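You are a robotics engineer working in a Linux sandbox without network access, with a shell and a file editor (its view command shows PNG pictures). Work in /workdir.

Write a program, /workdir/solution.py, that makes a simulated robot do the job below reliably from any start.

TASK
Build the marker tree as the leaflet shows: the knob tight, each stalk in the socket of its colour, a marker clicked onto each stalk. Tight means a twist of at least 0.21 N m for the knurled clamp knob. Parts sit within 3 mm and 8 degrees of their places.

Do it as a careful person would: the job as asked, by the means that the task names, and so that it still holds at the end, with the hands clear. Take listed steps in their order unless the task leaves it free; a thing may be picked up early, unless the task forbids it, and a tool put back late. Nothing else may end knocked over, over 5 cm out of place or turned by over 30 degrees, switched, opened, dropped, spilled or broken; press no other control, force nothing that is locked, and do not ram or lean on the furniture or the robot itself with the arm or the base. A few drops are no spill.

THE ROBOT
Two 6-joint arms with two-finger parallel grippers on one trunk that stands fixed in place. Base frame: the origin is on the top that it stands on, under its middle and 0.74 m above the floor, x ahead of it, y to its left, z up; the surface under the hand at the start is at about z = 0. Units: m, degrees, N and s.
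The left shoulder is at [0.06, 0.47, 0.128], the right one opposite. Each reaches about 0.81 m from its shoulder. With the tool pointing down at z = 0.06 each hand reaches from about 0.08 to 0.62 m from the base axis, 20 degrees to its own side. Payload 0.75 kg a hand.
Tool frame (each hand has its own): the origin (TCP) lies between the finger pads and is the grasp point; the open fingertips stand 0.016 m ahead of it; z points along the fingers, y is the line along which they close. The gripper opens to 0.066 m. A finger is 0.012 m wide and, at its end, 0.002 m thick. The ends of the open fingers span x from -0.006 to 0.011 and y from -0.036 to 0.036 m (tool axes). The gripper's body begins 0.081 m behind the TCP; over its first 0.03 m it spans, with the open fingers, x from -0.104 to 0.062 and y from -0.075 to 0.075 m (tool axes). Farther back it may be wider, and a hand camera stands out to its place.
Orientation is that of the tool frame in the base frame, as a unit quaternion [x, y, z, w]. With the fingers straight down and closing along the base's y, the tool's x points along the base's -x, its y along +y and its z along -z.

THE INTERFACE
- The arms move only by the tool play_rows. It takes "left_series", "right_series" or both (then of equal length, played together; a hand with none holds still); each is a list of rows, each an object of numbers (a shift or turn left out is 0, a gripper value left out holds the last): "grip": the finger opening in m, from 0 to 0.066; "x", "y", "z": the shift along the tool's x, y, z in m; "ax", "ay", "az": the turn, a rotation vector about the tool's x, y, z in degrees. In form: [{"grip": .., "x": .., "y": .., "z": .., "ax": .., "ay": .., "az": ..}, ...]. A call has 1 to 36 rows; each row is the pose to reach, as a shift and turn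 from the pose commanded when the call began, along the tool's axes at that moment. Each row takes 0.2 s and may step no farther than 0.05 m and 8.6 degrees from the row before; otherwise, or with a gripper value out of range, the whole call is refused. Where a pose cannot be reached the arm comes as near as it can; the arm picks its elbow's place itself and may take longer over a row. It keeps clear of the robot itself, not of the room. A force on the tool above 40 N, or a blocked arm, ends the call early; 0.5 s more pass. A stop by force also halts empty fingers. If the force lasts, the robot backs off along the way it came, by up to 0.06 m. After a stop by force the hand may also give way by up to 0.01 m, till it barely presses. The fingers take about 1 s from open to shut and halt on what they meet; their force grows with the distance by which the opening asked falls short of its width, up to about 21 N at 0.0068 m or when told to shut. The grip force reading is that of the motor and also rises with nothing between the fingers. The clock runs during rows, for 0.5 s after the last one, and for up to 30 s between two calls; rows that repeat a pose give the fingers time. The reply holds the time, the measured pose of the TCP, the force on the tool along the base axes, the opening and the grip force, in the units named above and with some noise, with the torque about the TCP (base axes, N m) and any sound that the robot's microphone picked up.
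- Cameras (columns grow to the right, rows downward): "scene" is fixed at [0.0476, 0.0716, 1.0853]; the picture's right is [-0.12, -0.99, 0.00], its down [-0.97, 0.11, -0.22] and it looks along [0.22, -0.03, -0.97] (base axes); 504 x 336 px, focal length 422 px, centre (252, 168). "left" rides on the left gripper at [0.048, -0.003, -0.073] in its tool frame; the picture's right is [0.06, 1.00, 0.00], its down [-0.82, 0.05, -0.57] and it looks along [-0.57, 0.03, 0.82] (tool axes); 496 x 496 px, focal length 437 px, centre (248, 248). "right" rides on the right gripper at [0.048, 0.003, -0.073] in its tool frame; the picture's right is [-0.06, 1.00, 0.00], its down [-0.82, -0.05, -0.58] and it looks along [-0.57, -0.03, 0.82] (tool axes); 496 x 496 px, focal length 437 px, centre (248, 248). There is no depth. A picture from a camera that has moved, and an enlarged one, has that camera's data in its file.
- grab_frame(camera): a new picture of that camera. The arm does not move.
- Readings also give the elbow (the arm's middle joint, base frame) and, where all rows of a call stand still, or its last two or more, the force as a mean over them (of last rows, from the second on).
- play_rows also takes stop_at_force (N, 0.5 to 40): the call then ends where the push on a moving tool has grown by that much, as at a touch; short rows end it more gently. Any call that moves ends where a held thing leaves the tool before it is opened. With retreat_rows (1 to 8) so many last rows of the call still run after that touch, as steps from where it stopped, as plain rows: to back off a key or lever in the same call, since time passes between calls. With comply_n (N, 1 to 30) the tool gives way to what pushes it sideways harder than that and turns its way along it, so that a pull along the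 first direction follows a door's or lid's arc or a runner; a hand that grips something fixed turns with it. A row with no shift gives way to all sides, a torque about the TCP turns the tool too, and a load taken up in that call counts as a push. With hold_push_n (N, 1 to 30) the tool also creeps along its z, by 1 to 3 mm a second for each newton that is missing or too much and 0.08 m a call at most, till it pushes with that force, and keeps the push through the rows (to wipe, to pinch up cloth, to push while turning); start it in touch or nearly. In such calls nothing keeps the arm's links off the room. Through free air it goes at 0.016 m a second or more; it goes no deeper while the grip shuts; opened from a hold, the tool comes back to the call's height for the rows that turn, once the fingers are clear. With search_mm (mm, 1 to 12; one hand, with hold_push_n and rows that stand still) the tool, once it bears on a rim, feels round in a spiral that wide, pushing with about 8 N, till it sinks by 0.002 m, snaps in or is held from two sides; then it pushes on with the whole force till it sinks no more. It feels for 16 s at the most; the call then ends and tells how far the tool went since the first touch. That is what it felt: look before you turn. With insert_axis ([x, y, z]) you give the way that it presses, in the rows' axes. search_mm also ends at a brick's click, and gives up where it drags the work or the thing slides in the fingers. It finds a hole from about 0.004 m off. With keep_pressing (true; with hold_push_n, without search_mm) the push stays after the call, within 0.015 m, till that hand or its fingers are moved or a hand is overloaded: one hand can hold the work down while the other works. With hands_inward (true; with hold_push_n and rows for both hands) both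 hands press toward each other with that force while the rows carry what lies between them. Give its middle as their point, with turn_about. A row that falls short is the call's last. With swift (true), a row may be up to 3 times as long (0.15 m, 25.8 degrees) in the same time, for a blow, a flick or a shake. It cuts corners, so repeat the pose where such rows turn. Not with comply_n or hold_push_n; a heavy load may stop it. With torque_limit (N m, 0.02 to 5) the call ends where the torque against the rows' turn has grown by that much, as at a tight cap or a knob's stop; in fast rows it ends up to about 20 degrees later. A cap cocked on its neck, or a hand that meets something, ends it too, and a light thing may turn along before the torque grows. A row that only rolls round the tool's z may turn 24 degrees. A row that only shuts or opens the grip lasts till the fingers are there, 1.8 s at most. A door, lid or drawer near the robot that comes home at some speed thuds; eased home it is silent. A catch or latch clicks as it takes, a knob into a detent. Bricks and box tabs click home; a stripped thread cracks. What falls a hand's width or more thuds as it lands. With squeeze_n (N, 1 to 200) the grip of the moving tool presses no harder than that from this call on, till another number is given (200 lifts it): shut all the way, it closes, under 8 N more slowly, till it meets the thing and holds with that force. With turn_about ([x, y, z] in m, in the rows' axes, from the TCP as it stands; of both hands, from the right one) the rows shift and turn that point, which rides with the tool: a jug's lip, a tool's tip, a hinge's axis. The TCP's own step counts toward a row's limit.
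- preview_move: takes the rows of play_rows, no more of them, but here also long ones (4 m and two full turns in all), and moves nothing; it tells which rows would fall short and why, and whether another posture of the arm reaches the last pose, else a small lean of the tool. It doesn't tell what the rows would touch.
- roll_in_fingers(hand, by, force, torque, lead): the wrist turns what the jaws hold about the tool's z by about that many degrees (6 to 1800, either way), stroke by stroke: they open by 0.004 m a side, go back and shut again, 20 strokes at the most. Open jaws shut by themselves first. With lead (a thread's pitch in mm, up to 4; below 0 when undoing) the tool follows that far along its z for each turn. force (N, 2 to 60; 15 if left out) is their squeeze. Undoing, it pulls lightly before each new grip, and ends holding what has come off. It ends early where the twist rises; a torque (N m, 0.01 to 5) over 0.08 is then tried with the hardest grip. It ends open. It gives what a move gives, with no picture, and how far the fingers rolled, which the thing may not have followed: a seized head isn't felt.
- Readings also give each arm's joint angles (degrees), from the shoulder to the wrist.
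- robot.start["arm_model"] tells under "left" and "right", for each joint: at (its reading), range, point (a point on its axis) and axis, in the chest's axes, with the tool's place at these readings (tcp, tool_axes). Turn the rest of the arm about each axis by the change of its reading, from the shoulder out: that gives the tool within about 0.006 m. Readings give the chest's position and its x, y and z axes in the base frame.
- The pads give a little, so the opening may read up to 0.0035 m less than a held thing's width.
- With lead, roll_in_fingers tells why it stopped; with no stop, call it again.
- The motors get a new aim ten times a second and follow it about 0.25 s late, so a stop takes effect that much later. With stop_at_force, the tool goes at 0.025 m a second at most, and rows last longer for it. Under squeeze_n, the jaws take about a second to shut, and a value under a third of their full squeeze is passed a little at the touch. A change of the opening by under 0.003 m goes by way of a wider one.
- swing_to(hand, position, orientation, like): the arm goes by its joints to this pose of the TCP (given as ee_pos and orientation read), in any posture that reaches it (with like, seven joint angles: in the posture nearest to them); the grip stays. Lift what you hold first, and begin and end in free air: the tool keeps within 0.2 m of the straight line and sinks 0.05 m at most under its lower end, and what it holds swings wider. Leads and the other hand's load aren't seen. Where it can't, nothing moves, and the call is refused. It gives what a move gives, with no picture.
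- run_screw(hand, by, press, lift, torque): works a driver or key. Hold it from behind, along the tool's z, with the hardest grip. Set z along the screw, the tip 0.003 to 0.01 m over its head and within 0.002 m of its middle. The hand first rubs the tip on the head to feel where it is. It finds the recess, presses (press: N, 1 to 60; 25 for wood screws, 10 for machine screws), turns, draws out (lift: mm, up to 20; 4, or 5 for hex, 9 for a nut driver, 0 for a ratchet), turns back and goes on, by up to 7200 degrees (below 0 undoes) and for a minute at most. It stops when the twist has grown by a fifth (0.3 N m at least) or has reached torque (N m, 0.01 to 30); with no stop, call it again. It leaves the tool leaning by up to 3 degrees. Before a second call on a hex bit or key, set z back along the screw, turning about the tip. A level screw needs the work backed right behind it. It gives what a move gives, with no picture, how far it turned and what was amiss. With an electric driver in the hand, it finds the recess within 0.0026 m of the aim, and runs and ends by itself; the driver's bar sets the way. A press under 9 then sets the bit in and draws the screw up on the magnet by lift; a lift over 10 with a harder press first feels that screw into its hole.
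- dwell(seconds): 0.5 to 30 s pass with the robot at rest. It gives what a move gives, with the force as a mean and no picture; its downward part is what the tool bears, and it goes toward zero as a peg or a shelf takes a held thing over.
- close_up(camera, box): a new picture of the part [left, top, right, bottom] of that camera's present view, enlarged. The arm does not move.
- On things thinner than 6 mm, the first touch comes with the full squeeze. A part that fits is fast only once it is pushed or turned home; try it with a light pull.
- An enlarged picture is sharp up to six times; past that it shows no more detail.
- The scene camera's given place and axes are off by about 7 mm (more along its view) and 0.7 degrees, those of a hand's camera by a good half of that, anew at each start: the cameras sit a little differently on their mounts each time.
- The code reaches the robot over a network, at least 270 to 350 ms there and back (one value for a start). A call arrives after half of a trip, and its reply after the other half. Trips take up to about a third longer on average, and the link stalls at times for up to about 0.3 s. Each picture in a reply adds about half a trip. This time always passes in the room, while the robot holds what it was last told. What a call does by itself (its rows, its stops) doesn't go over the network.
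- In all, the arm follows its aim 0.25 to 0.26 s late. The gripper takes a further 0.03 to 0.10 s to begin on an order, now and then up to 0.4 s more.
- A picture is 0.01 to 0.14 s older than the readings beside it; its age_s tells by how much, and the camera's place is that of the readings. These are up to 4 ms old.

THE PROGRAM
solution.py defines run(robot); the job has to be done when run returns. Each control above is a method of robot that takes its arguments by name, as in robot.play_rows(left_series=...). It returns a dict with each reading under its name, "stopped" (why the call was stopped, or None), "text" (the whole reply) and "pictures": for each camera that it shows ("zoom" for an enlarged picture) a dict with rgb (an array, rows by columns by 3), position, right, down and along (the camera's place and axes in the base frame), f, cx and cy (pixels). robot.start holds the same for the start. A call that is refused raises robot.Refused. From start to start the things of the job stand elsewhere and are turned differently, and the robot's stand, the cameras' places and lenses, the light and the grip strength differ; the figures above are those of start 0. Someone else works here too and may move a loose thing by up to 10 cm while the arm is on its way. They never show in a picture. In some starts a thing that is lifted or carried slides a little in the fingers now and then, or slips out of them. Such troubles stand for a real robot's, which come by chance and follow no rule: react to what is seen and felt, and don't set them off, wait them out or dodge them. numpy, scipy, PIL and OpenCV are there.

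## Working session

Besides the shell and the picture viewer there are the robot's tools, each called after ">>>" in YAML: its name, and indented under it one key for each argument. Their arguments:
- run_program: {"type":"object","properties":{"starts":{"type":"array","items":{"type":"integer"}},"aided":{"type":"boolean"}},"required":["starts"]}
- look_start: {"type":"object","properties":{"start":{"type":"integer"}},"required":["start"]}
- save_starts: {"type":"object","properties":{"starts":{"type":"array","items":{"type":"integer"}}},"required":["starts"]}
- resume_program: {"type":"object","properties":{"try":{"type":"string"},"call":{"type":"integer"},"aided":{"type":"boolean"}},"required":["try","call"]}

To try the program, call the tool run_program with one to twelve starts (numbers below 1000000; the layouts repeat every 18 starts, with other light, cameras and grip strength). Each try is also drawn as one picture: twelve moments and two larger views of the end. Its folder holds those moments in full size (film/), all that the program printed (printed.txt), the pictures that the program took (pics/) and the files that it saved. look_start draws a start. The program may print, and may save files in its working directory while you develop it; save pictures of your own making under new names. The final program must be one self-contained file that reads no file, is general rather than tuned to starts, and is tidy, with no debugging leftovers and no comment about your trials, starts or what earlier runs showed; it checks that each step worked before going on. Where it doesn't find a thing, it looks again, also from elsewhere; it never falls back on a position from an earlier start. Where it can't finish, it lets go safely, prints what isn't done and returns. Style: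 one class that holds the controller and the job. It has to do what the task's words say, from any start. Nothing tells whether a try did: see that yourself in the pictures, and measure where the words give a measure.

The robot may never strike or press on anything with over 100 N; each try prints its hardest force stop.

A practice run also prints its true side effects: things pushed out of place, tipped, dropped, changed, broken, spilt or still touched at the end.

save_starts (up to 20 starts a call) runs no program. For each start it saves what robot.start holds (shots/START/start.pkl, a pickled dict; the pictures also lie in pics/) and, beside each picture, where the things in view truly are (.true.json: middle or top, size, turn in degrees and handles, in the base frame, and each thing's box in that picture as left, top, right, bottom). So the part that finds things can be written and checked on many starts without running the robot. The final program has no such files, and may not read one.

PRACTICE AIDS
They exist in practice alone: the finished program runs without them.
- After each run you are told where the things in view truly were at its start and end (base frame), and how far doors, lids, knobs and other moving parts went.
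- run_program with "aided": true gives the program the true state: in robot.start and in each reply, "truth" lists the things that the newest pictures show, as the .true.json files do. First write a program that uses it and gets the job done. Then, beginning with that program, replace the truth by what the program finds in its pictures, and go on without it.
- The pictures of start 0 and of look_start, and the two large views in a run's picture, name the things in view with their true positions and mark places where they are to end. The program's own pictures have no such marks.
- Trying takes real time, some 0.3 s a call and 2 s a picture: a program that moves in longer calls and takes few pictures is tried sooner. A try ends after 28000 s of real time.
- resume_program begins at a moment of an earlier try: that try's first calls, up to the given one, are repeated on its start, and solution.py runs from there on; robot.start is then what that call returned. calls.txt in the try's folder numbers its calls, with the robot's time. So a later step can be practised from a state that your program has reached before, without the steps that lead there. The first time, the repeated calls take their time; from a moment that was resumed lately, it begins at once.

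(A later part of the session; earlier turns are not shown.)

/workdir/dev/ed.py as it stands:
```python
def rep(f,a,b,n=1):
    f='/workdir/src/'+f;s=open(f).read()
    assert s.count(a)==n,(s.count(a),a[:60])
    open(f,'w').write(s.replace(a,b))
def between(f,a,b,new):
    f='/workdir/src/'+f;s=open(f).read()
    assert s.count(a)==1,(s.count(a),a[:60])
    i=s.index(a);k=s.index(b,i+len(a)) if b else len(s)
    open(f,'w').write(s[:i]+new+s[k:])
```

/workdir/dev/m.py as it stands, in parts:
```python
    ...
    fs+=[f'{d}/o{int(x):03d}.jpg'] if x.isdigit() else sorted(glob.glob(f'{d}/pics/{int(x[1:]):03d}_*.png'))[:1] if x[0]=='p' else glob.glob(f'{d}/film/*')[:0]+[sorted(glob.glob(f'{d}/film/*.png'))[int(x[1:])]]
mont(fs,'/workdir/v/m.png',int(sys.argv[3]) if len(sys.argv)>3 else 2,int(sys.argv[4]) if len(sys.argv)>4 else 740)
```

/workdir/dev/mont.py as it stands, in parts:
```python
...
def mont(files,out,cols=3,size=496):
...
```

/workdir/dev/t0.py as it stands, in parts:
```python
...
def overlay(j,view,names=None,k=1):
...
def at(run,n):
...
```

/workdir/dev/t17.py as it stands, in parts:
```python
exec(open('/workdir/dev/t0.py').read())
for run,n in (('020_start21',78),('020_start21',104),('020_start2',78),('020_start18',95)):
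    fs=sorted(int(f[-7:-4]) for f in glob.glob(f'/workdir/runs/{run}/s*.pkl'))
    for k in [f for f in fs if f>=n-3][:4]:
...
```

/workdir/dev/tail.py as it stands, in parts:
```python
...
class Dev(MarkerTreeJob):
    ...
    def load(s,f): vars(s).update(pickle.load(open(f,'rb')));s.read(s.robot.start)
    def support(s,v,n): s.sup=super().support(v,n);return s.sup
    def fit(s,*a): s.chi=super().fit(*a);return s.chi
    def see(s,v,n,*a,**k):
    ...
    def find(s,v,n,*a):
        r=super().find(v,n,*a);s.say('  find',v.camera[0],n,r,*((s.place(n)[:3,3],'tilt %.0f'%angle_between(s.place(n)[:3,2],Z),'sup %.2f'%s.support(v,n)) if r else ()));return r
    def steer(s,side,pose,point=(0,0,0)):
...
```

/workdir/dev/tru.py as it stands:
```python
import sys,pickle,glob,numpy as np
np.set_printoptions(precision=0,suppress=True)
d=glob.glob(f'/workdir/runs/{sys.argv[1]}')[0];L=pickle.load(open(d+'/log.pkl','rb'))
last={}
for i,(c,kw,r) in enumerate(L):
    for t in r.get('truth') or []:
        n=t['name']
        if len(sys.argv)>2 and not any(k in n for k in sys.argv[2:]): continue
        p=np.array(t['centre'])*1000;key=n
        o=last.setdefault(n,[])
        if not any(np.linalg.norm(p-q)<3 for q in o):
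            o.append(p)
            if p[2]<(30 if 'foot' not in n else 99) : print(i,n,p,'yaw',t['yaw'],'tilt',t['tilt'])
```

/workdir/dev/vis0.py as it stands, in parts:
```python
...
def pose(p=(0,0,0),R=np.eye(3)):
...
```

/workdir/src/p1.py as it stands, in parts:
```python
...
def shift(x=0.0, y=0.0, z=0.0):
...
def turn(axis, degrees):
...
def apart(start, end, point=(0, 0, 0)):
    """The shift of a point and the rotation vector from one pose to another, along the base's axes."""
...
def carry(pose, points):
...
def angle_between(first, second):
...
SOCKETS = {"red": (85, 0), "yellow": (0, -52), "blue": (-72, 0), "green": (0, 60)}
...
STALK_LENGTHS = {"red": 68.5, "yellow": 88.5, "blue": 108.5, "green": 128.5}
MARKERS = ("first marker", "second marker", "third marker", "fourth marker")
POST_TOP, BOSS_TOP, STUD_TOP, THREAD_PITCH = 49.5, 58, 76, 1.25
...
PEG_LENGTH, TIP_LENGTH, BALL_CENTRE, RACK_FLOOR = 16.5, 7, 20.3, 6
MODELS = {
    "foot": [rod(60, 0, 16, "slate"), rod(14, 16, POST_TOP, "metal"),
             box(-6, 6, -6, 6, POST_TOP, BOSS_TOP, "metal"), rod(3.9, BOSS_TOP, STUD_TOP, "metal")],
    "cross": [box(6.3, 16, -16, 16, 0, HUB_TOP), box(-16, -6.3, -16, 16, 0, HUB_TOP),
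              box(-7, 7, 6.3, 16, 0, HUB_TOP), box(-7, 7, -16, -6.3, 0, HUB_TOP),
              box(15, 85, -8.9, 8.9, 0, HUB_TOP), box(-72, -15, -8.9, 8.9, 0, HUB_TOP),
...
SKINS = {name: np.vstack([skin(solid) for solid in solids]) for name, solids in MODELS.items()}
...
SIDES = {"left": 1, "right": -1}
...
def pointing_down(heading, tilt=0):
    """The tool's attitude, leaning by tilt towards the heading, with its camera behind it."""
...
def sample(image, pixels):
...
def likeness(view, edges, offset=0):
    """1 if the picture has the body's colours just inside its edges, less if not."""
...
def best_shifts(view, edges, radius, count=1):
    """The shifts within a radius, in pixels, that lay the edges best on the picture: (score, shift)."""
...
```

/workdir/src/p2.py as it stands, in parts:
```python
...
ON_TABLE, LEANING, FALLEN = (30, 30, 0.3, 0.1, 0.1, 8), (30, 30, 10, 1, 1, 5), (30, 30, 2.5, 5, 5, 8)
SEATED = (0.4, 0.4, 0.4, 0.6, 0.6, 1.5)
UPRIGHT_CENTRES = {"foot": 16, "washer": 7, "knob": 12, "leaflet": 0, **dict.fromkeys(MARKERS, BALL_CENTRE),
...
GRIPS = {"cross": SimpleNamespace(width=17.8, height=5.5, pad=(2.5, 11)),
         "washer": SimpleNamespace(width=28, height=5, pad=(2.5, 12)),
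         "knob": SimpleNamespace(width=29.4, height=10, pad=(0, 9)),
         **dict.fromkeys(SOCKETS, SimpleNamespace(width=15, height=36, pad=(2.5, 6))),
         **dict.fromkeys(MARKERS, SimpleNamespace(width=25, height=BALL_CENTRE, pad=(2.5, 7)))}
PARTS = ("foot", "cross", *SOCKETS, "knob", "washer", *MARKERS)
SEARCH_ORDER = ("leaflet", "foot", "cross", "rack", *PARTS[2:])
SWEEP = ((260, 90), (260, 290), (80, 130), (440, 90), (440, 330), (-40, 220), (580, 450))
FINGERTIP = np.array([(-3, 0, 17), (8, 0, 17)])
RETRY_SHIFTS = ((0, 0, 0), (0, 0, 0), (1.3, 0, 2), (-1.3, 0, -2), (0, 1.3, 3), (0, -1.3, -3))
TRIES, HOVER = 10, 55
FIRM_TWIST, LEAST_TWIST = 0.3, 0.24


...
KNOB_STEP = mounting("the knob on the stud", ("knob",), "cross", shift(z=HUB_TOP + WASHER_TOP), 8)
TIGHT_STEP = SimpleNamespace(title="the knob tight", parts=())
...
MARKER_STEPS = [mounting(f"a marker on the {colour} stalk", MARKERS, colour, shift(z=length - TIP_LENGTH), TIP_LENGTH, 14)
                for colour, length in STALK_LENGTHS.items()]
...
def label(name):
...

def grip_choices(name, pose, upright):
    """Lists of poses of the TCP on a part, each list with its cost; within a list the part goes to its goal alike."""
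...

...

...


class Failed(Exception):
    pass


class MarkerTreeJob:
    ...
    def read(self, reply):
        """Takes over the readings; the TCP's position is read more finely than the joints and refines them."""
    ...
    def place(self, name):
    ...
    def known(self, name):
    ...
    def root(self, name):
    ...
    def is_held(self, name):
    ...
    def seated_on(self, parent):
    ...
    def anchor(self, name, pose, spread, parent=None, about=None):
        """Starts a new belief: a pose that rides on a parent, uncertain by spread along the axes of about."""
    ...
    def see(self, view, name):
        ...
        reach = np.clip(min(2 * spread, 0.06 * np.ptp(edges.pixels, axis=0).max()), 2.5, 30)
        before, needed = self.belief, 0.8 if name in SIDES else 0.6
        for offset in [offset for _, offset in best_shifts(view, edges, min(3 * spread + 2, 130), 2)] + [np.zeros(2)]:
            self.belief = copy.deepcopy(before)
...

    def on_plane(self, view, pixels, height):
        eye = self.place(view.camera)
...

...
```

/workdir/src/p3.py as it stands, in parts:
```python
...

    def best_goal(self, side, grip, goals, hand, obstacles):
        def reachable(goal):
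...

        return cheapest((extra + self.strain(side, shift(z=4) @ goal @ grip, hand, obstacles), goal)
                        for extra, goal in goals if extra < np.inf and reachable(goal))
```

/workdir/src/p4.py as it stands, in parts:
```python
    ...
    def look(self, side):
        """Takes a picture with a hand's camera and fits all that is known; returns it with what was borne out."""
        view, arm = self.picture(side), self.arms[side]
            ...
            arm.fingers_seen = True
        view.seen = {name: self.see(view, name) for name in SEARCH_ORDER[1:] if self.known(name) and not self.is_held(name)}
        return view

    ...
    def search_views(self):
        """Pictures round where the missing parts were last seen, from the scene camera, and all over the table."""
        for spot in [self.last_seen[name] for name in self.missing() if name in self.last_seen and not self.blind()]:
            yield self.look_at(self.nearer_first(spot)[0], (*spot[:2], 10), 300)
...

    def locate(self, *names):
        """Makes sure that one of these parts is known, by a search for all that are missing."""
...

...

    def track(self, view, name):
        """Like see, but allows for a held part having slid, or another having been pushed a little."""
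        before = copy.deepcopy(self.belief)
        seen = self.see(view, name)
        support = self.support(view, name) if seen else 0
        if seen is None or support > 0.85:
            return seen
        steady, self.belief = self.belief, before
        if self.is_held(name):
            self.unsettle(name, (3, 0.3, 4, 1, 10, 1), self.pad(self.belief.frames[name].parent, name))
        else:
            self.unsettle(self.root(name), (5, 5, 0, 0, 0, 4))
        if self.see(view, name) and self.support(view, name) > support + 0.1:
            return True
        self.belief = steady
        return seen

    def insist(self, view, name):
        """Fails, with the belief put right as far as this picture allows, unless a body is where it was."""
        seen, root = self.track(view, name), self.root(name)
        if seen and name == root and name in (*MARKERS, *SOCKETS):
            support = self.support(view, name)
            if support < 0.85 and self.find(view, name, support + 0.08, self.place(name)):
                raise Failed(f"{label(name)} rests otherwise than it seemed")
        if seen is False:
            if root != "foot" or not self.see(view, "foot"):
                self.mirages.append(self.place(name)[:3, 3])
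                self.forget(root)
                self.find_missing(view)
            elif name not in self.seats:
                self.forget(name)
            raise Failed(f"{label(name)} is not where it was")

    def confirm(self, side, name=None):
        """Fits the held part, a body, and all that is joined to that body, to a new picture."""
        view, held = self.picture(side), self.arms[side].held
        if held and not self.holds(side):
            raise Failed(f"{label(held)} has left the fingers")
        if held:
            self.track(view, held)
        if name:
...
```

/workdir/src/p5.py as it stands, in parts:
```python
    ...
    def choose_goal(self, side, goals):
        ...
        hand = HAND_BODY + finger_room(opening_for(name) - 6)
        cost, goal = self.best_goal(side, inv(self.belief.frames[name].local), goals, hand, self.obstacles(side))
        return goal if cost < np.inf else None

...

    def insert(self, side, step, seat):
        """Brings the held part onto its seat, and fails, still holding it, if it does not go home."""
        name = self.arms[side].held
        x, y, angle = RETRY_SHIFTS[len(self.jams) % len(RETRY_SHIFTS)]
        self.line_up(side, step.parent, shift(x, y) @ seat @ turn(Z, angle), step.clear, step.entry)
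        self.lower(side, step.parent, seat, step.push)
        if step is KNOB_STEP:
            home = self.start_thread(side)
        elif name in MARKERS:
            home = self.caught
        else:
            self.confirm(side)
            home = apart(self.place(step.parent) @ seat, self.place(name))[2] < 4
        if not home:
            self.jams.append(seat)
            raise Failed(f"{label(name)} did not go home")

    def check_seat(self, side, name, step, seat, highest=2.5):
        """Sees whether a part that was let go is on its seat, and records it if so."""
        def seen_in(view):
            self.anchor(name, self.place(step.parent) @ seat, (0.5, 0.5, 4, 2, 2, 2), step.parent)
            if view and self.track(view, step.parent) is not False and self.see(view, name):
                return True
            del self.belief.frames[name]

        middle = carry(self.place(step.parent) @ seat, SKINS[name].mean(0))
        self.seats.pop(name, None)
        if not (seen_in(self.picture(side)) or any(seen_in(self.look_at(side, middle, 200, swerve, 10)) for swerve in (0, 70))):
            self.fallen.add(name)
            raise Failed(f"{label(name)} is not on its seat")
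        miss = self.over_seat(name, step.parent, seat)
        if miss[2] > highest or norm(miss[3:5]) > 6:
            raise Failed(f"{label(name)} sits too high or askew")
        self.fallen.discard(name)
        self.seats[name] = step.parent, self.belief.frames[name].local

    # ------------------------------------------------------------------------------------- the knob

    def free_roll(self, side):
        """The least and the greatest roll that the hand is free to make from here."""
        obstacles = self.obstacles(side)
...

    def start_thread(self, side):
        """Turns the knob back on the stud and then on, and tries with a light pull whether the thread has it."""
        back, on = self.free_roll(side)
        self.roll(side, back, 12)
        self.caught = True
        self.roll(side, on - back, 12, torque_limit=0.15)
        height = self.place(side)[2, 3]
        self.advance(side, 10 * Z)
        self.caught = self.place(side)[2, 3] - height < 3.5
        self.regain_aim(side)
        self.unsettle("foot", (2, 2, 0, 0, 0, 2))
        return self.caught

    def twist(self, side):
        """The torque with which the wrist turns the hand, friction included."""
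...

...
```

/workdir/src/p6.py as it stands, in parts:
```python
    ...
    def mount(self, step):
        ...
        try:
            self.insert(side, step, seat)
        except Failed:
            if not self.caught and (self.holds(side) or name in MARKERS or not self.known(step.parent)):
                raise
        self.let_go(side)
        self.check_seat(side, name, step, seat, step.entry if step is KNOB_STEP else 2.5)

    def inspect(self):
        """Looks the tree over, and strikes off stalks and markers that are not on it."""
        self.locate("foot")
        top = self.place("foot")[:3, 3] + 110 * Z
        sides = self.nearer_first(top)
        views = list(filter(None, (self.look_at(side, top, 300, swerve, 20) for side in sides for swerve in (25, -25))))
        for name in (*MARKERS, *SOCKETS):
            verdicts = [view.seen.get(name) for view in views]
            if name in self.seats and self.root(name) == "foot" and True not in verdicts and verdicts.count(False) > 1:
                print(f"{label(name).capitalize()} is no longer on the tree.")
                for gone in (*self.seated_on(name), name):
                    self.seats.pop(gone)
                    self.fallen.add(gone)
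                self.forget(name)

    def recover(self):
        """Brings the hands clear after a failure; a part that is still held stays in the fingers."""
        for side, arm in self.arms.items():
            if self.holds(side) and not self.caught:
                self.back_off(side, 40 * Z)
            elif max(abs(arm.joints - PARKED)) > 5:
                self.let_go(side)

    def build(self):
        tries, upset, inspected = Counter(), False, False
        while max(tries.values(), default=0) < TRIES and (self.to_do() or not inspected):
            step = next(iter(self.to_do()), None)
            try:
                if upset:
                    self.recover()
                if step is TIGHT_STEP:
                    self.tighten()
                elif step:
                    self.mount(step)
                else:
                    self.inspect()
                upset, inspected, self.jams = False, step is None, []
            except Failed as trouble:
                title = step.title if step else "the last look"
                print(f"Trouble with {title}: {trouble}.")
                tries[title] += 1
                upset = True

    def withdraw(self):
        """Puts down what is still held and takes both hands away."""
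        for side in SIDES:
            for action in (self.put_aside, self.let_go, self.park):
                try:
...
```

```bash
cd /workdir; export OMP_NUM_THREADS=1 OPENBLAS_NUM_THREADS=1; cat > dev/t18.py <<'P'
exec(open('/workdir/dev/t0.py').read())
for run,n in (('020_start21',509),('020_start21',458),('020_start21',537)):
    try: j,v=at(run,n)
    except Exception as e: print(e);continue
    for nm in SEARCH_ORDER[1:]:
        if j.known(nm) and nm!='third marker': j.see(v,nm)
    nm='third marker'
    if j.known(nm): j.forget(nm)
    t=time.time();g=j.guesses(v,nm,None);print(n,time.time()-t)
    for sc,p in g:
        b=copy.deepcopy(j.belief);j.anchor(nm,p,ON_TABLE);j.fit(v,nm,j.edges(v,nm),np.zeros(2),4);e=j.edges(v,nm)
        print('  %.2f'%sc,p[:3,3],'tilt %.0f'%angle_between(p[:3,2],Z),'sup %.2f like %.2f n %d'%(j.support(v,nm),likeness(v,e) if len(e.pixels) else 0,e.bounding.sum()),j.is_free(v,nm,p));j.belief=b
    j.anchor(nm,shift(293.7,-274.1),ON_TABLE);print('true', j.see(v,nm),j.support(v,nm),v.grain,j.is_free(v,nm,shift(293.7,-274.1)))
    if n==509: cv2.imwrite('/workdir/v/m.png',overlay(j,v,[nm],4)[:600,400:1000,::-1])
P
python3 dev/t18.py
```

```text
509 1.5784258842468262
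  0.20 [ 341.4 -203.4    6.7] tilt 74 sup 0.06 like 1.00 n 43 True
  0.19 [523.6   0.7  -0. ] tilt 0 sup 0.18 like 0.78 n 39 True
  0.18 [ 341.2 -204.     6.7] tilt 74 sup 0.12 like 1.00 n 49 True
  0.18 [ 306.  -262.4    6.7] tilt 74 sup 0.35 like 0.80 n 76 True
  0.17 [ 309.6 -274.2    6.7] tilt 74 sup 0.40 like 0.80 n 76 True
  0.15 [521.2  97.3   0. ] tilt 0 sup 0.22 like 0.79 n 42 True
  0.15 [521.3  65.1   0. ] tilt 0 sup 0.22 like 0.81 n 43 True
  0.15 [514.9 -25.5   6.7] tilt 74 sup 0.15 like 1.00 n 34 True
true False 0.19607843137254902 0.0034658401273190975 True
458 1.7185227870941162
  0.15 [ 404.5 -143.3    6.7] tilt 74 sup 0.06 like 1.00 n 33 True
  0.15 [ 399.3 -163.4    6.7] tilt 74 sup 0.05 like 1.00 n 38 True
  0.12 [ 347.6 -110.8    6.7] tilt 74 sup 0.00 like 1.00 n 55 True
  0.12 [ 214.7 -159.2    6.7] tilt 74 sup 0.00 like 1.00 n 46 True
  0.11 [ 390.7 -150.2    6.7] tilt 74 sup 0.00 like 0.73 n 78 True
  0.11 [ 391.  -157.3    6.7] tilt 74 sup 0.00 like 1.00 n 57 True
  0.11 [ 333.  -155.     6.7] tilt 74 sup 0.04 like 1.00 n 91 True
  0.11 [ 217.8 -178.3    6.7] tilt 74 sup 0.01 like 1.00 n 60 True
true None 0 0.0033271783031523228 True
537 2.08544921875
  0.24 [105.   24.9   6.7] tilt 74 sup 0.00 like 1.00 n 5 True
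  0.23 [105.9  17.4   6.7] tilt 74 sup 0.00 like 1.00 n 8 True
  0.17 [271.3  41.5   6.7] tilt 74 sup 0.00 like 1.00 n 25 True
  0.17 [ 317.1 -109.2    6.7] tilt 74 sup 0.06 like 1.00 n 43 True
  0.17 [ 315.8 -108.5    6.7] tilt 74 sup 0.00 like 1.00 n 37 True
  0.17 [293.8  62.1   6.7] tilt 74 sup 0.00 like 1.00 n 26 True
  0.16 [518.3  95.1   6.7] tilt 74 sup 0.13 like 1.00 n 23 True
  0.15 [526.4 173.9   0. ] tilt 0 sup 0.24 like 0.78 n 33 True
true None 0 0.0036559898871928453 True
```

```bash
cd /workdir; python3 dev/tru.py 020_start21 reflect | tail -3; grep -E "^\[(539|540|541|542|543) " runs/020_start21/dev.txt | grep third | cut -c1-130
```

```text
0 reflecting marker [ 282. -329.   16.] yaw 139.0 tilt 0
0 reflecting marker [ 355. -315.   16.] yaw 118.0 tilt 0
457 reflecting marker [ 292. -277.   16.] yaw 148.0 tilt 0
[539 t1116 r1287]   find r third marker True [ 293.7 -274.1   -0.1] tilt 0 sup 0.81
[539 t1116 r1287] PLAN third marker right 1.9 tilt 15 [ 293.7 -274.1   -0.1]
[542 t1126 r1293]   see r third marker True sup 0.79 chi 8 [-2.2  0.5  0.7  0.1  0.1  0. ] [ 293.5 -274.1    0.1]
[542 t1126 r1293]   see r third marker True sup 0.79 chi 1 [-2.2  0.6  0.5  0.  -0.  -0. ] [ 291.6 -273.5   -0. ]
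[542 t1126 r1294]   find r third marker False
```

View /workdir/v/m.png

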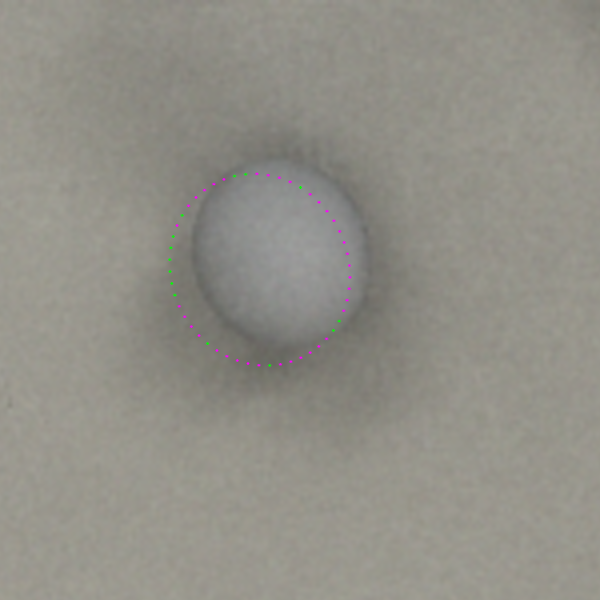

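```bash
cd /workdir; export OMP_NUM_THREADS=1 OPENBLAS_NUM_THREADS=1; cat > dev/t19.py <<'P'
exec(open('/workdir/dev/t0.py').read())
import collections,random
random.seed(int(sys.argv[1]))
pos=collections.defaultdict(list);neg=collections.defaultdict(list)
def best(j,view,name):
    edges=j.edges(view,name)
    if edges.bounding.sum()<14: return None
    _,slopes=j.edge_slopes(view,name,edges)
    spread=np.sqrt(((slopes@j.belief.cov)*slopes).sum(1).max())
    reach=np.clip(min(2*spread,0.06*np.ptp(edges.pixels,axis=0).max()),2.5,30)
    before=j.belief;out=[0]
    for offset in [o for _,o in best_shifts(view,edges,min(3*spread+2,130),2)]+[np.zeros(2)]:
        j.belief=copy.deepcopy(before)
        if j.fit(view,name,edges,offset,reach)<45: out.append(j.support(view,name))
    j.belief=before;return max(out),edges.bounding.sum()
res=[]
for run in sys.argv[2:]:
    fs=sorted(int(f[-7:-4]) for f in glob.glob(f'/workdir/runs/{run}/s*.pkl'))
    for k in random.sample([f for f in fs if 35<f<500],28):
        j,v=at(run,k)
        if not j.known('foot'): continue
        for s in SIDES:
            if j.arms[s].held and j.known(j.arms[s].held) and v.camera[0]==s[0]: j.see(v,j.arms[s].held)
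        for nm in ('cross','foot'):
            if j.known(nm) and not j.is_held(nm): j.see(v,nm)
        for nm in PARTS:
            if j.known(nm) and not j.is_held(nm):
                r=best(j,v,nm)
                if r: res.append(('pos',nm,nm in j.seats,*r,run,k))
        for step in j.to_do():
            if step.parts and j.known(step.parent) and j.root(step.parent)=='foot':
                nm=[n for n in j.spare(step) if not j.is_held(n)]
                if not nm: continue
                with j.imagining():
                    j.anchor(nm[0],j.place(step.parent)@step.seat,(0.5,0.5,4,2,2,2),step.parent);r=best(j,v,nm[0])
                if r: res.append(('neg',nm[0],True,*r,run,k))
pickle.dump(res,open(f'/workdir/dev/sup{sys.argv[1]}.pkl','wb'))
P
(python3 dev/t19.py 1 020_start18 020_start19 & python3 dev/t19.py 2 020_start2 020_start21; wait); cat > dev/t19b.py <<'P'
import pickle,numpy as np
np.set_printoptions(precision=2,suppress=True,linewidth=170)
res=sum((pickle.load(open(f'/workdir/dev/sup{i}.pkl','rb')) for i in (1,2)),[])
kind=lambda n:'marker' if 'marker' in n else 'stalk' if n in('red','yellow','blue','green') else n
for k in ('foot','cross','washer','knob','stalk','marker'):
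    for what,seated in (('pos',False),('pos',True),('neg',True)):
        for lo,hi in((14,40),(40,1e9)):
            x=np.sort([r[3] for r in res if r[0]==what and kind(r[1])==k and r[2]==seated and lo<=r[4]<hi])
            if len(x): print(k,what,'seated' if seated else 'loose',lo,len(x),x[:8] if what=='pos' else x[::-1][:8],'med %.2f'%np.median(x))
P
python3 dev/t19b.py
```

```text
Traceback (most recent call last):
  File "/workdir/dev/t19.py", line 35, in <module>
    j.anchor(nm[0],j.place(step.parent)@step.seat,(0.5,0.5,4,2,2,2),step.parent);r=best(j,v,nm[0])
                                                                                   ~~~~^^^^^^^^^^^
  File "/workdir/dev/t19.py", line 14, in best
    if j.fit(view,name,edges,offset,reach)<45: out.append(j.support(view,name))
       ~~~~~^^^^^^^^^^^^^^^^^^^^^^^^^^^^^^
  File "<string>", line 776, in fit
  File "<string>", line 723, in correct
TypeError: 'types.SimpleNamespace' object is not callable
Traceback (most recent call last):
  File "/workdir/dev/t19.py", line 35, in <module>
    j.anchor(nm[0],j.place(step.parent)@step.seat,(0.5,0.5,4,2,2,2),step.parent);r=best(j,v,nm[0])
                                                                                   ~~~~^^^^^^^^^^^
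  File "/workdir/dev/t19.py", line 14, in best
    if j.fit(view,name,edges,offset,reach)<45: out.append(j.support(view,name))
       ~~~~~^^^^^^^^^^^^^^^^^^^^^^^^^^^^^^
  File "<string>", line 776, in fit
  File "<string>", line 723, in correct
TypeError: 'types.SimpleNamespace' object is not callable
Traceback (most recent call last):
  File "/workdir/dev/t19b.py", line 3, in <module>
    res=sum((pickle.load(open(f'/workdir/dev/sup{i}.pkl','rb')) for i in (1,2)),[])
  File "/workdir/dev/t19b.py", line 3, in <genexpr>
    res=sum((pickle.load(open(f'/workdir/dev/sup{i}.pkl','rb')) for i in (1,2)),[])
                         ~~~~^^^^^^^^^^^^^^^^^^^^^^^^^^^^^^^^^
FileNotFoundError: [Errno 2] No such file or directory: '/workdir/dev/sup1.pkl'
```

```bash
cd /workdir; export OMP_NUM_THREADS=1 OPENBLAS_NUM_THREADS=1; grep -n "[ (@]step(" src/*.py | cut -c1-140; sed -i -E 's/([ (@])step\(/\1pose_of(/' src/p1.py src/p2.py src/p3.py; (python3 dev/t19.py 1 020_start18 020_start19 & python3 dev/t19.py 2 020_start2 020_start21; wait); python3 dev/t19b.py
```

```text
src/p1.py:39:def step(motion):
src/p2.py:240:            frame.local = frame.local @ step(change[self.slots[name]])
src/p2.py:248:        frame.local = step(kept * between(np.eye(4), frame.local))
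src/p3.py:81:        waypoints = [self.readings_for(side, start @ step(motion * (i + 1) / count)) for i in range(count)]
foot pos loose 14 9 [0.65 0.66 0.67 0.74 0.78 0.78 0.97 1.  ] med 0.78
foot pos loose 40 53 [0.11 0.35 0.42 0.55 0.56 0.57 0.61 0.62] med 0.92
cross pos loose 40 3 [0.86 0.86 0.87] med 0.86
cross pos seated 14 8 [0.65 0.86 0.89 0.89 0.93 0.95 1.   1.  ] med 0.91
cross pos seated 40 52 [0.   0.48 0.54 0.61 0.61 0.63 0.64 0.64] med 0.81
cross neg seated 40 1 [0.34] med 0.34
washer pos loose 40 10 [0.63 0.71 0.74 0.76 0.82 0.82 0.86 0.86] med 0.82
washer pos seated 14 13 [0.11 0.11 0.11 0.14 0.17 0.17 0.22 0.35] med 0.22
washer pos seated 40 11 [0.21 0.3  0.37 0.41 0.43 0.52 0.56 0.57] med 0.52
washer neg seated 40 3 [0.66 0.59 0.46] med 0.59
knob pos loose 14 1 [1.] med 1.00
knob pos loose 40 9 [0.63 0.92 0.94 0.98 0.99 1.   1.   1.  ] med 0.99
knob pos seated 14 5 [0.53 0.66 0.72 0.72 0.81] med 0.72
knob pos seated 40 12 [0.51 0.57 0.58 0.67 0.68 0.8  0.81 0.84] med 0.80
knob neg seated 14 1 [0.6] med 0.60
knob neg seated 40 4 [0.48 0.42 0.2  0.08] med 0.31
stalk pos seated 14 13 [0.72 0.74 0.82 0.83 0.88 0.88 0.89 1.  ] med 0.89
stalk pos seated 40 58 [0.4  0.44 0.52 0.61 0.62 0.65 0.66 0.68] med 0.87
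stalk neg seated 14 7 [0.02 0.01 0.   0.   0.   0.   0.  ] med 0.00
stalk neg seated 40 24 [0.99 0.92 0.1  0.09 0.09 0.08 0.06 0.06] med 0.04
marker pos loose 14 7 [0.75 0.81 0.83 0.85 0.87 0.9  0.92] med 0.85
marker pos loose 40 40 [0.06 0.15 0.74 0.76 0.79 0.8  0.81 0.81] med 0.91
marker pos seated 14 1 [1.] med 1.00
marker pos seated 40 5 [0.89 0.89 0.92 0.92 0.93] med 0.92
marker neg seated 14 6 [0.76 0.76 0.71 0.65 0.39 0.14] med 0.68
marker neg seated 40 20 [0.99 0.99 0.98 0.98 0.97 0.96 0.37 0.37] med 0.21
```

```bash
cd /workdir; python3 - <<'P'
import pickle
res=sum((pickle.load(open(f'/workdir/dev/sup{i}.pkl','rb')) for i in (1,2)),[])
for r in res:
    if r[0]=='neg' and r[3]>0.4 or r[0]=='pos' and r[3]<0.5 and r[1]!='washer': print(r[0],r[1],'%.2f'%r[3],r[4],r[5][4:],r[6])
P
```

```text
neg first marker 0.98 78 start18 480
neg first marker 0.99 111 start18 488
neg first marker 0.76 16 start18 397
neg first marker 0.76 18 start18 382
neg washer 0.66 107 start19 137
neg knob 0.42 51 start19 137
pos foot 0.35 67 start19 133
neg washer 0.59 178 start19 133
neg first marker 0.96 78 start19 390
neg yellow 0.92 209 start19 307
neg washer 0.46 106 start19 135
pos cross 0.00 45 start19 497
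pos third marker 0.15 71 start19 497
pos fourth marker 0.06 56 start2 451
pos foot 0.11 44 start2 438
neg first marker 0.71 28 start2 424
neg knob 0.60 32 start2 197
neg first marker 0.99 107 start21 483
neg knob 0.48 142 start21 202
neg third marker 0.97 84 start21 478
pos red 0.44 119 start21 453
neg first marker 0.98 108 start21 453
pos cross 0.48 381 start21 430
pos red 0.40 122 start21 430
neg green 0.99 213 start21 430
pos foot 0.42 79 start21 427
neg first marker 0.65 39 start21 427
```

```bash
cd /workdir; python3 - <<'P'
import sys
sys.path.insert(0,'/workdir/dev')
from mont import mont
r='/workdir/runs/020_start'
mont([r+'21/o430.jpg',r+'21/o453.jpg',r+'21/o427.jpg',r+'2/o438.jpg',r+'2/o451.jpg',r+'19/o133.jpg'],'/workdir/v/m.png',3,600)
P
```

```text
(no output)
```

View /workdir/v/m.png

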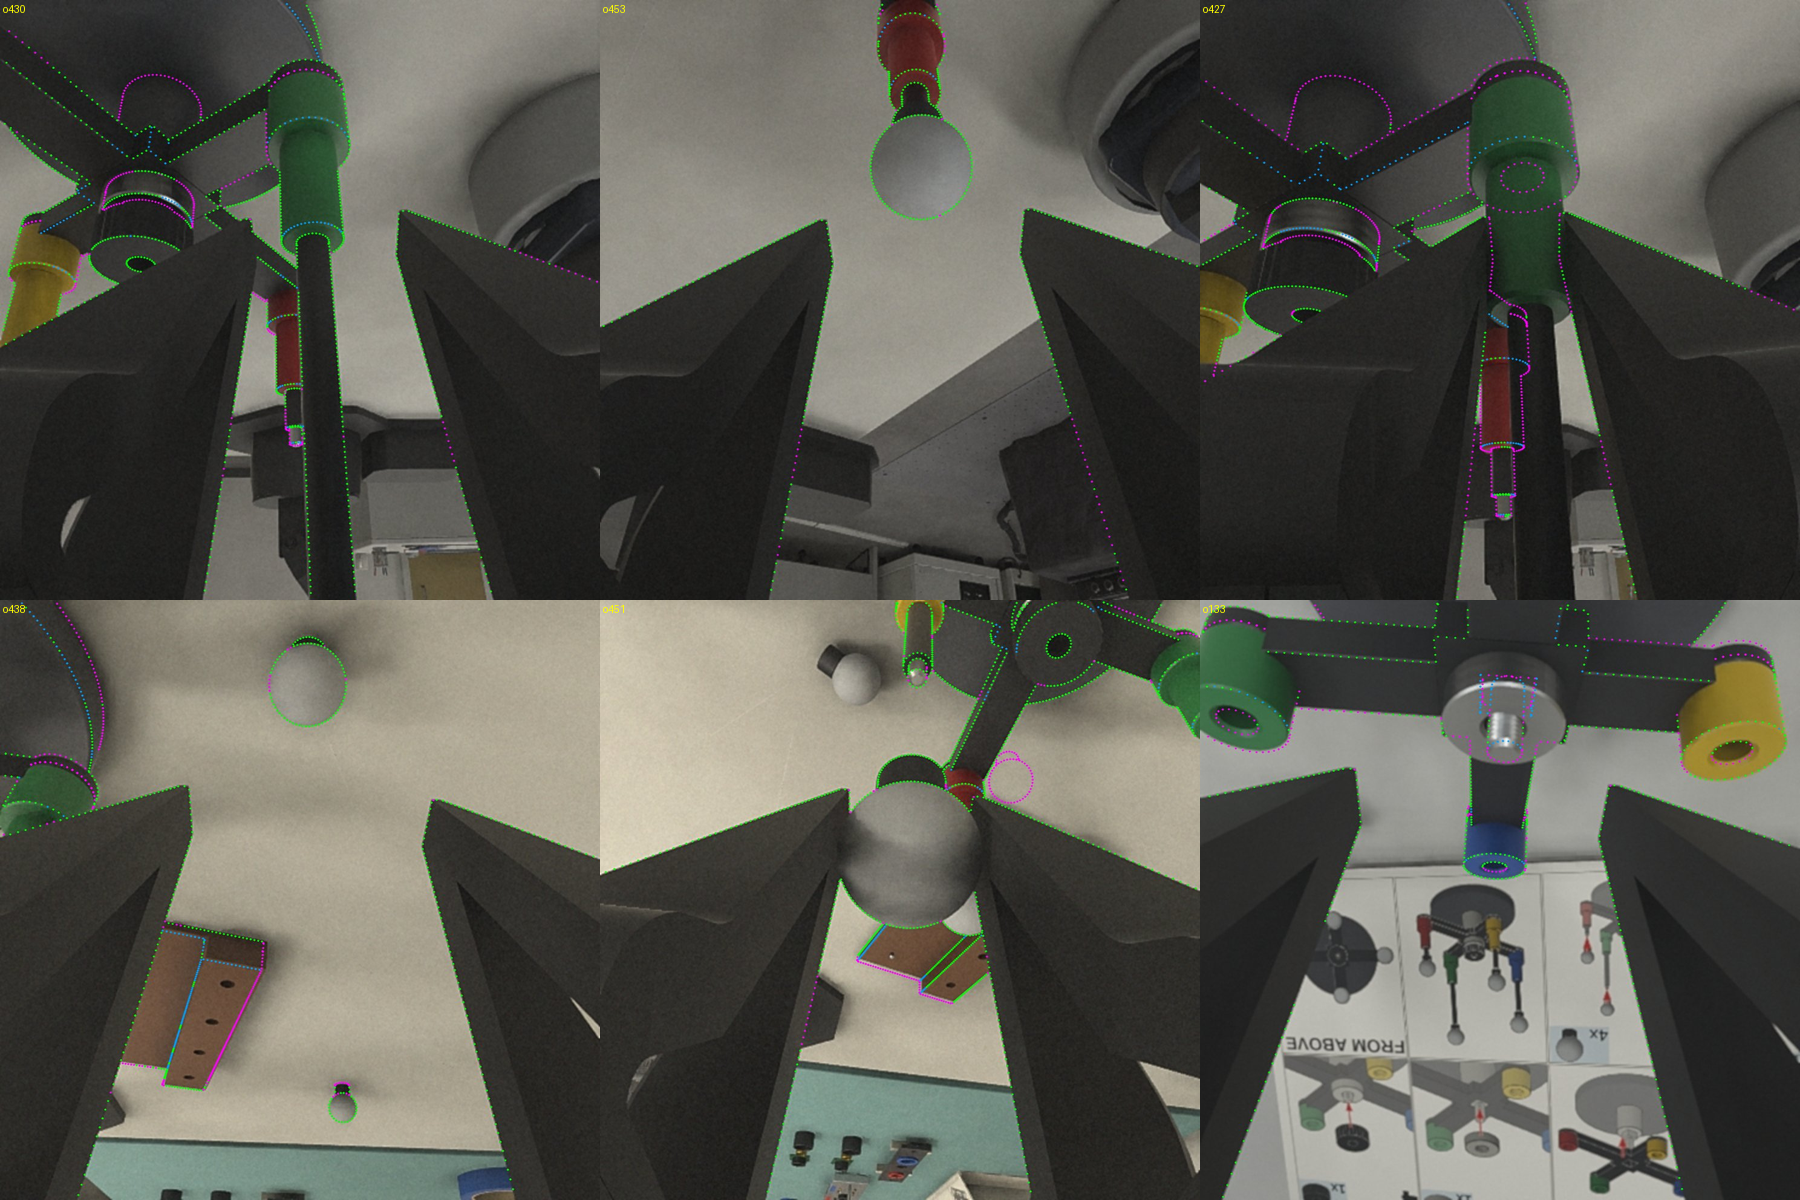

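```bash
cd /workdir; cp -r src dev/src_020; export PYTHONPATH=$PYTHONPATH:/workdir/dev; python3 - <<'P'
from ed import *
# ---- seeing
between('p2.py','''        before, needed = self.belief, 0.8 if name in SIDES else 0.6
''','    def on_plane','''        before = self.belief
        best = (0.8 if name in SIDES else LEAST_SUPPORT, before)
        for offset in [offset for _, offset in best_shifts(view, edges, min(3 * spread + 2, 130), 2)] + [np.zeros(2)]:
            if best[1] is before or best[0] < 0.7:
                self.belief = copy.deepcopy(before)
                if self.fit(view, name, edges, offset, reach) < 45:
                    best = max(best, (self.support(view, name), self.belief), key=lambda entry: entry[0])
        self.belief = best[1]
        return self.belief is not before

''')
rep('p2.py','TRIES, HOVER = 10, 55\n','TRIES, HOVER = 10, 55\nLEAST_SUPPORT = 0.5\n')
rep('p2.py','SEATED = (0.4, 0.4, 0.4, 0.6, 0.6, 1.5)','SEATED, PLAY = (0.4, 0.4, 0.4, 0.6, 0.6, 1.5), (0, 0, 0, 1, 1, 0)')
# ---- grips
between('p2.py','def grip_choices(','class Failed','''def grips_along(name, pose, upright):
    """Poses of the TCP whose fingers close square to the part's axis."""
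    grip, standing = GRIPS[name], pose[2, 2] > 0.7
    tilts = (0, 15, 25, 35, 45, -15, -25) if standing else (35, 45, 55, 65, 75, 90, -35, -45, -60, -75, -90)
    for tilt in (0,) if upright else tilts:
        tool = pointing_down(0, tilt) @ shift(-grip.pad[0], 0, -grip.pad[1])
        if name == "cross":
            for arm, back in itertools.product(range(0, 360, 90), (0, 180)):
                yield abs(tilt) / 15 + 2 * bool(back), [turn(Z, arm) @ shift(28, 0, grip.height) @ turn(Z, back) @ tool]
        else:
            level = np.degrees(np.arctan2(pose[2, 1], pose[2, 0]))
            spins = range(0, 360, 15) if standing else (level, level + 180)
            cost = abs(tilt - 15 * (name in MARKERS)) / 15 + (tilt < 0)
            yield cost, [shift(z=grip.height) @ turn(Z, spin) @ tool for spin in spins]


def grips_round_ball(name, pose):
    """Poses of the TCP on the ball of a lying marker, from any side that leaves its neck free."""
    pad = GRIPS[name].pad
    for heading, tilt in itertools.product(range(0, 360, 30), (0, 20, 40)):
        tool = inv(pose) @ shift(*carry(pose, BALL_CENTRE * Z)) @ pointing_down(heading, tilt) @ shift(-pad[0], 0, -pad[1])
        if abs(tool[2, 1]) < 0.6 and tool[2, 2] < 0.5:
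            yield 1 + angle_between(-tool[:3, 2], Z) / 15, [tool]


def grip_choices(name, pose, upright):
    """Lists of poses of the TCP on a part, each list with its cost; within a list the part goes to its goal alike."""
    def off_the_ground(tool):
        lowest = carry(pose @ tool, FINGERTIP)[:, 2].min() - min(pose[2, 3], carry(pose, SKINS[name])[:, 2].min())
        return inv(pose) @ shift(z=max(1.2 - lowest, 0)) @ pose @ tool

    choices = list(grips_along(name, pose, upright))
    if name in MARKERS and pose[2, 2] < 0.7:
        choices += grips_round_ball(name, pose)
    return sorted(((cost, [off_the_ground(tool) for tool in tools]) for cost, tools in choices), key=lambda entry: entry[0])


''')
# ---- goals
rep('p3.py','def best_goal(self, side, grip, goals, hand, obstacles):','def best_goal(self, side, grip, goals, hand, obstacles, room=3.5):')
rep('p3.py','shift(z=4) @ goal @ grip, hand, obstacles), goal)','shift(z=4) @ goal @ grip, hand, obstacles, room), goal)')
rep('p5.py','goals, hand, self.obstacles(side))\n        return goal','goals, hand, self.obstacles(side), 0.5)\n        return goal')
# ---- looking
rep('p4.py','''        """Takes a picture with a hand's camera and fits all that is known; returns it with what was borne out."""''','''        """Takes a picture with a hand's camera and fits all that is known to it."""''')
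rep('p4.py','''        view.seen = {name: self.see(view, name) for name in SEARCH_ORDER[1:] if self.known(name) and not self.is_held(name)}
''','''        for name in SEARCH_ORDER[1:]:
            if self.known(name) and not self.is_held(name):
                self.see(view, name)
''')
between('p4.py','''        for spot in [self.last_seen[name] for''','    def locate','''        spots = [self.last_seen[name] for name in self.missing() if name in self.last_seen and not self.blind()]
        for swerve, spot in itertools.product((0, 70, -70), spots):
            yield self.look_at(self.nearer_first(spot)[0], (*spot[:2], 10), 320, swerve, 20)
        for side in SIDES:
            self.park(side)
        yield self.overview()
        for swerve, side in itertools.product((0, 80, -80), SIDES):
            for x, y in SWEEP:
                yield self.look_at(side, (x, y * SIDES[side], 0), 420 if self.blind() else 330, swerve, 20)

''')
between('p4.py','    def track(self',None,'''    def track(self, view, name):
        """Fits a body and what is joined to it, allowing for a slide in the fingers or a small push.

        Returns the share of their edges that the picture bears out; None if they are out of sight."""
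        root = self.root(name)
        counts = {other: self.edges(view, other).bounding.sum() for other in MODELS if self.known(other) and self.root(other) == root}
        largest = sorted(counts, key=counts.get, reverse=True)
        shown = [other for other in largest if counts[other] >= 14 and (other in largest[:4] or other == name)]
        if not shown:
            return None

        def fitted():
            for other in shown:
                self.see(view, other)
            return np.average([self.support(view, other) for other in shown], weights=[counts[other] for other in shown])

        before = copy.deepcopy(self.belief)
        share = fitted()
        if share < (0.85 if len(shown) == 1 else 0.72):
            steady, self.belief = self.belief, before
            if self.is_held(name):
                self.unsettle(name, (3, 0.3, 4, 1, 10, 1), self.pad(self.belief.frames[name].parent, name))
            else:
                self.unsettle(root, (5, 5, 0, 0, 0, 4))
            if (loose := fitted()) > share + 0.1:
                return loose
            self.belief = steady
        return share

    def shows(self, view, name, needed=LEAST_SUPPORT):
        """Whether a fitted body is borne out by a picture; None if too little of it is in sight."""
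        return bool(self.support(view, name) > needed) if self.edges(view, name).bounding.sum() >= 20 else None

    def insist(self, view, name):
        """Fails, with the belief put right as far as this picture allows, unless a body is where it was."""
        share, root = self.track(view, name), self.root(name)
        if share is None:
            return
        if share < (LEAST_SUPPORT if root == name else 0.35):
            self.mirages.append(self.place(root)[:3, 3])
            self.forget(root)
            self.find_missing(view)
        elif root == name:
            if name in (*MARKERS, *SOCKETS) and share < 0.85 and self.find(view, name, share + 0.08, self.place(name)):
                raise Failed(f"{label(name)} rests otherwise than it seemed")
            return
        elif name not in (*MARKERS, *SOCKETS) or self.shows(view, name, 0.3) is not False:
            return
        elif root == "rack" or name not in self.seats:
            self.forget(name)
        raise Failed(f"{label(name)} is not where it was")

    def confirm(self, side, name=None):
        """Fits the held part and a body to a new picture."""
        view, held = self.picture(side), self.arms[side].held
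        if held and not self.holds(side):
            raise Failed(f"{label(held)} has left the fingers")
        if held:
            self.track(view, held)
        if name:
            self.insist(view, name)
''')
# ---- inserting
between('p5.py','    def insert(','    # ------------------------------------------------------------------------------------- the knob','''    def insert(self, side, step, seat):
        """Brings the held part onto its seat, and fails, still holding it, if it does not go home."""
        name = self.arms[side].held
        x, y, angle = RETRY_SHIFTS[len(self.jams) % len(RETRY_SHIFTS)]
        self.allow_play(step.parent)
        self.line_up(side, step.parent, shift(x, y) @ seat @ turn(Z, angle), step.clear, step.entry)
        self.lower(side, step.parent, seat, step.push)
        self.allow_play(step.parent)
        if step is KNOB_STEP:
            self.start_thread(side)
        elif not self.caught:
            self.confirm(side)
            self.caught = apart(self.place(step.parent) @ seat, self.place(name))[2] < (3 if name in MARKERS else 4)
        if not self.caught:
            self.jams.append(seat)
            raise Failed(f"{label(name)} did not go home")

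    def allow_play(self, name):
        if name in SOCKETS:
            self.unsettle(name, PLAY, self.place(name))

    def check_seat(self, side, name, step, seat, highest):
        """Sees whether a part that was let go is on its seat, and records it if so."""
        def seen_in(view):
            self.anchor(name, self.place(step.parent) @ seat, (0.5, 0.5, 4, lean, lean, 2), step.parent)
            if view and self.track(view, name) and self.shows(view, name):
                return True
            del self.belief.frames[name]

        lean = 2 if name in ("cross", *SOCKETS) else 0.5
        middle = carry(self.place(step.parent) @ seat, SKINS[name].mean(0))
        self.seats.pop(name, None)
        if not (seen_in(self.picture(side)) or any(seen_in(self.look_at(side, middle, 200, swerve, 10)) for swerve in (0, 70, -70))):
            self.fallen.add(name)
            raise Failed(f"{label(name)} is not on its seat")
        miss = self.over_seat(name, step.parent, seat)
        if miss[2] > highest or norm(miss[3:5]) > 6:
            raise Failed(f"{label(name)} sits too high or askew")
        self.fallen.discard(name)
        self.seats[name] = step.parent, self.belief.frames[name].local

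''')
between('p5.py','    def start_thread','    def twist(','''    def start_thread(self, side):
        """Turns the knob onto the stud, and tries with a light pull whether the thread has caught it."""
        self.caught = True
        self.roll(side, min(self.free_roll(side)[1], 120), 12, torque_limit=0.15)
        self.regain_aim(side)
        height = self.place(side)[2, 3]
        self.advance(side, 7 * Z)
        self.caught = self.place(side)[2, 3] - height < 2.5
        self.regain_aim(side)
        self.unsettle("foot", (2, 2, 0, 0, 0, 2))

''')
between('p6.py','''        try:
            self.insert(side, step, seat)''','    def recover','''        try:
            self.insert(side, step, seat)
        except Failed:
            if not self.caught and (self.holds(side) or not self.known(step.parent)):
                raise
        highest = step.entry if step is KNOB_STEP else 2.5 if name not in MARKERS else np.inf if self.caught else -np.inf
        self.let_go(side)
        self.check_seat(side, name, step, seat, highest)

    def inspect(self):
        """Looks the tree over, and strikes off stalks and markers that are not on it."""
        self.locate("foot")
        top = self.place("foot")[:3, 3] + 110 * Z
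        verdicts = {name: [] for name in (*MARKERS, *SOCKETS) if name in self.seats and self.seats[name][0] != "rack"}
        for side, swerve in itertools.product(self.nearer_first(top), (25, -25)):
            if not all(True in verdict for verdict in verdicts.values()) and (view := self.look_at(side, top, 300, swerve, 20)):
                self.insist(view, "foot")
                for name, verdict in verdicts.items():
                    verdict.append(self.shows(view, name))
        for name, verdict in verdicts.items():
            if name in self.seats and True not in verdict and verdict.count(False) > 1:
                print(f"{label(name).capitalize()} is no longer on the tree.")
                for gone in (*self.seated_on(name), name):
                    self.seats.pop(gone)
                    self.fallen.add(gone)
                self.forget(name)

''')
between('p6.py','    def build(','    def withdraw','''    def build(self):
        tries, upset, inspected = Counter(), False, False
        while max(tries.values(), default=0) < TRIES and (self.to_do() or not inspected):
            step = next(iter(self.to_do()), None)
            try:
                if upset:
                    self.recover()
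                    if step in MARKER_STEPS and tries[step.title] % 2 == 0:
                        self.inspect()
                        step = self.to_do()[0]
                if step is TIGHT_STEP:
                    self.tighten()
                elif step:
                    self.mount(step)
                else:
                    self.inspect()
                upset, inspected, self.jams = False, step is None, []
            except Failed as trouble:
                title = step.title if step else "the last look"
                print(f"Trouble with {title}: {trouble}.")
                tries[title] += 1
                upset = True

''')
P
grep -n "step in MARKER_STEPS" src/p6.py; sed -n '/^\[50 /,/^\[63 /p' runs/020_start18/dev.txt | cut -c1-130 | grep -vE "see . (rack|second|third|first|fourth|red|yellow|blue|green|knob|washer)" | tail -22;  sed -n '/^\[266 /,/^\[275 /p' runs/020_start18/dev.txt | cut -c1-130 | grep -E "steer|LINED|LOW|adv|yellow"
```

```text
168:                    if step in MARKER_STEPS and tries[step.title] % 2 == 0:
[50 t161 r207] move l 2 q [ 69.9  48.8  36.5   5.1  91.7 -39.3] err [-0.11 -0.22  0.67  0.31 -0.42 -0.12] [-0.2  0.4 -1.2]
[51 t161 r208]   see l cross True sup 0.92 chi 0 [-0. -0. -0. -0.  0.  0.] [246.8 -51.1  90.2]
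[51 t161 r208]   see l foot True sup 1.00 chi 9 [ 0.  -2.   0.6  0.1  0.2 -0. ] [247.2 -51.8   1.3]
[52 t163 r210] steer [-0.2 -2.6 -8.   0.1 -0.2  0. ] -> [-1.7  2.4 -4.7  0.5  0.  -0.1]
[53 t165 r212] steer [-1.7  2.4 -8.   0.5  0.  -0.1] -> [-0.  -2.5  8.4 -0.9 -0.4 -0.3]
[54 t165 r213]   see l cross True sup 0.91 chi 0 [-0.  0.  0.  0. -0.  0.] [247.  -49.7  70. ]
[54 t165 r213]   see l foot True sup 0.62 chi 3 [-0.   0.2  0.7  0.1  0.1 -0. ] [247.2 -51.9   1.3]
[54 t165 r213]   see l foot True sup 0.73 chi 16 [-0.   0.5  0.9 -0.2  0.  -0.2] [247.3 -51.3   1.3]
[55 t168 r215] steer [ 0.4 -1.6 -5.2 -1.  -0.3 -0.4] -> [ 0.8  1.  -1.1 -0.3 -0.3 -0.5]
[56 t169 r216] steer [ 0.8  1.  -2.9 -0.3 -0.3 -0.5] -> [ 1.3 -0.6 -0.6 -0.3 -0.3 -0.1]
[57 t170 r217] steer [ 1.3 -0.6 -1.  -0.3 -0.3 -0.1] -> [-0.6 -1.2 -1.1 -0.3  0.2 -0.1]
[58 t171 r218] steer [-0.6 -1.2 -1.1 -0.3  0.2 -0.1] -> [-0.6 -0.8 -1.3 -0.3  0.3 -0.1]
[59 t172 r219] steer [-0.6 -0.8 -1.3 -0.3  0.3 -0.1] -> [-0.1  1.   1.8  0.3  0.1 -0.2]
[59 t172 r219] LINED [ 0.1 -1.   9.2 -0.3 -0.1  0.2] open 17.4
[60 t174 r220] advance -5.0 [-0.2  0.2 -0.4] [4.6, -10.5, -0.2]
[61 t175 r221] advance -5.0 [ 0.1 -0.1 -2.1] [0.0, 1.4, 5.0]
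[61 t175 r221] LOWERED [ 0.  -1.1  6.5 -0.7 -0.3  0.2] open 17.4 [0.0, 1.4, 5.0]
[62 t175 r222]   see l cross True sup 0.74 chi 0 [ 0.  0.  0.  0. -0.  0.] [247.4 -52.5  57.4]
[62 t175 r223]   see l cross True sup 0.86 chi 0 [-0.1  0.4  1.6  2.6  0.1  0.2] [247.4 -52.1  59. ]
[62 t175 r223] FAIL the cross did not go home
[63 t179 r225] move l 4 q [ 69.9  48.8  35.2   5.3  92.3 -39.2] err [ 0.03  0.4  -0.64  0.22  0.38 -0.01] [-0.9 -0.8 -0.5]
[267 t613 r725]   see r yellow True sup 0.91 chi 0 [-0.  0. -0. -0.  0.  0.] [256.1  -9.7  86.6]
[268 t616 r729] steer [ 0.4  0.3 -7.6 -0.2 -0.   0.2] -> [ 0.2 -0.1 -1.2 -0.2 -0.   0. ]
[269 t617 r730] steer [ 0.2 -0.1 -4.1 -0.2 -0.   0. ] -> [-0.7  1.7  0.5  0.5 -0.   0. ]
[270 t617 r732]   see r yellow True sup 0.89 chi 0 [-0.  0. -0. -0.  0.  0.] [257.2 -11.4  75.6]
[271 t620 r735] steer [-0.5  1.4 -1.   0.5 -0.   0.1] -> [-0.5  0.6  0.2  0.4 -0.1  0.1]
[271 t620 r735] LINED [ 0.5 -0.6 18.3 -0.4  0.1 -0.1] open 13.4
[272 t621 r738] advance -5.0 [ 0.1  1.1 -2.4] [0.4, 2.9, 7.4]
[273 t623 r741] advance -5.0 [-0.3 -0.1 -0.4] [0.4, 2.3, 12.6]
[273 t623 r741] LOWERED [ 0.4  0.8 15.5  0.1 -0.  -0. ] open 13.4 [0.4, 2.3, 12.6]
[274 t623 r743]   see r yellow True sup 0.83 chi 0 [-0. -0. -0. -0.  0.  0.] [256.9  -8.8  71.7]
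[274 t623 r743]   see r yellow True sup 0.92 chi 0 [-0.3 -0.2 -0.1 -0.4  0.4  0. ] [256.8  -9.1  71.6]
[274 t623 r743] FAIL the yellow stalk did not go home
```

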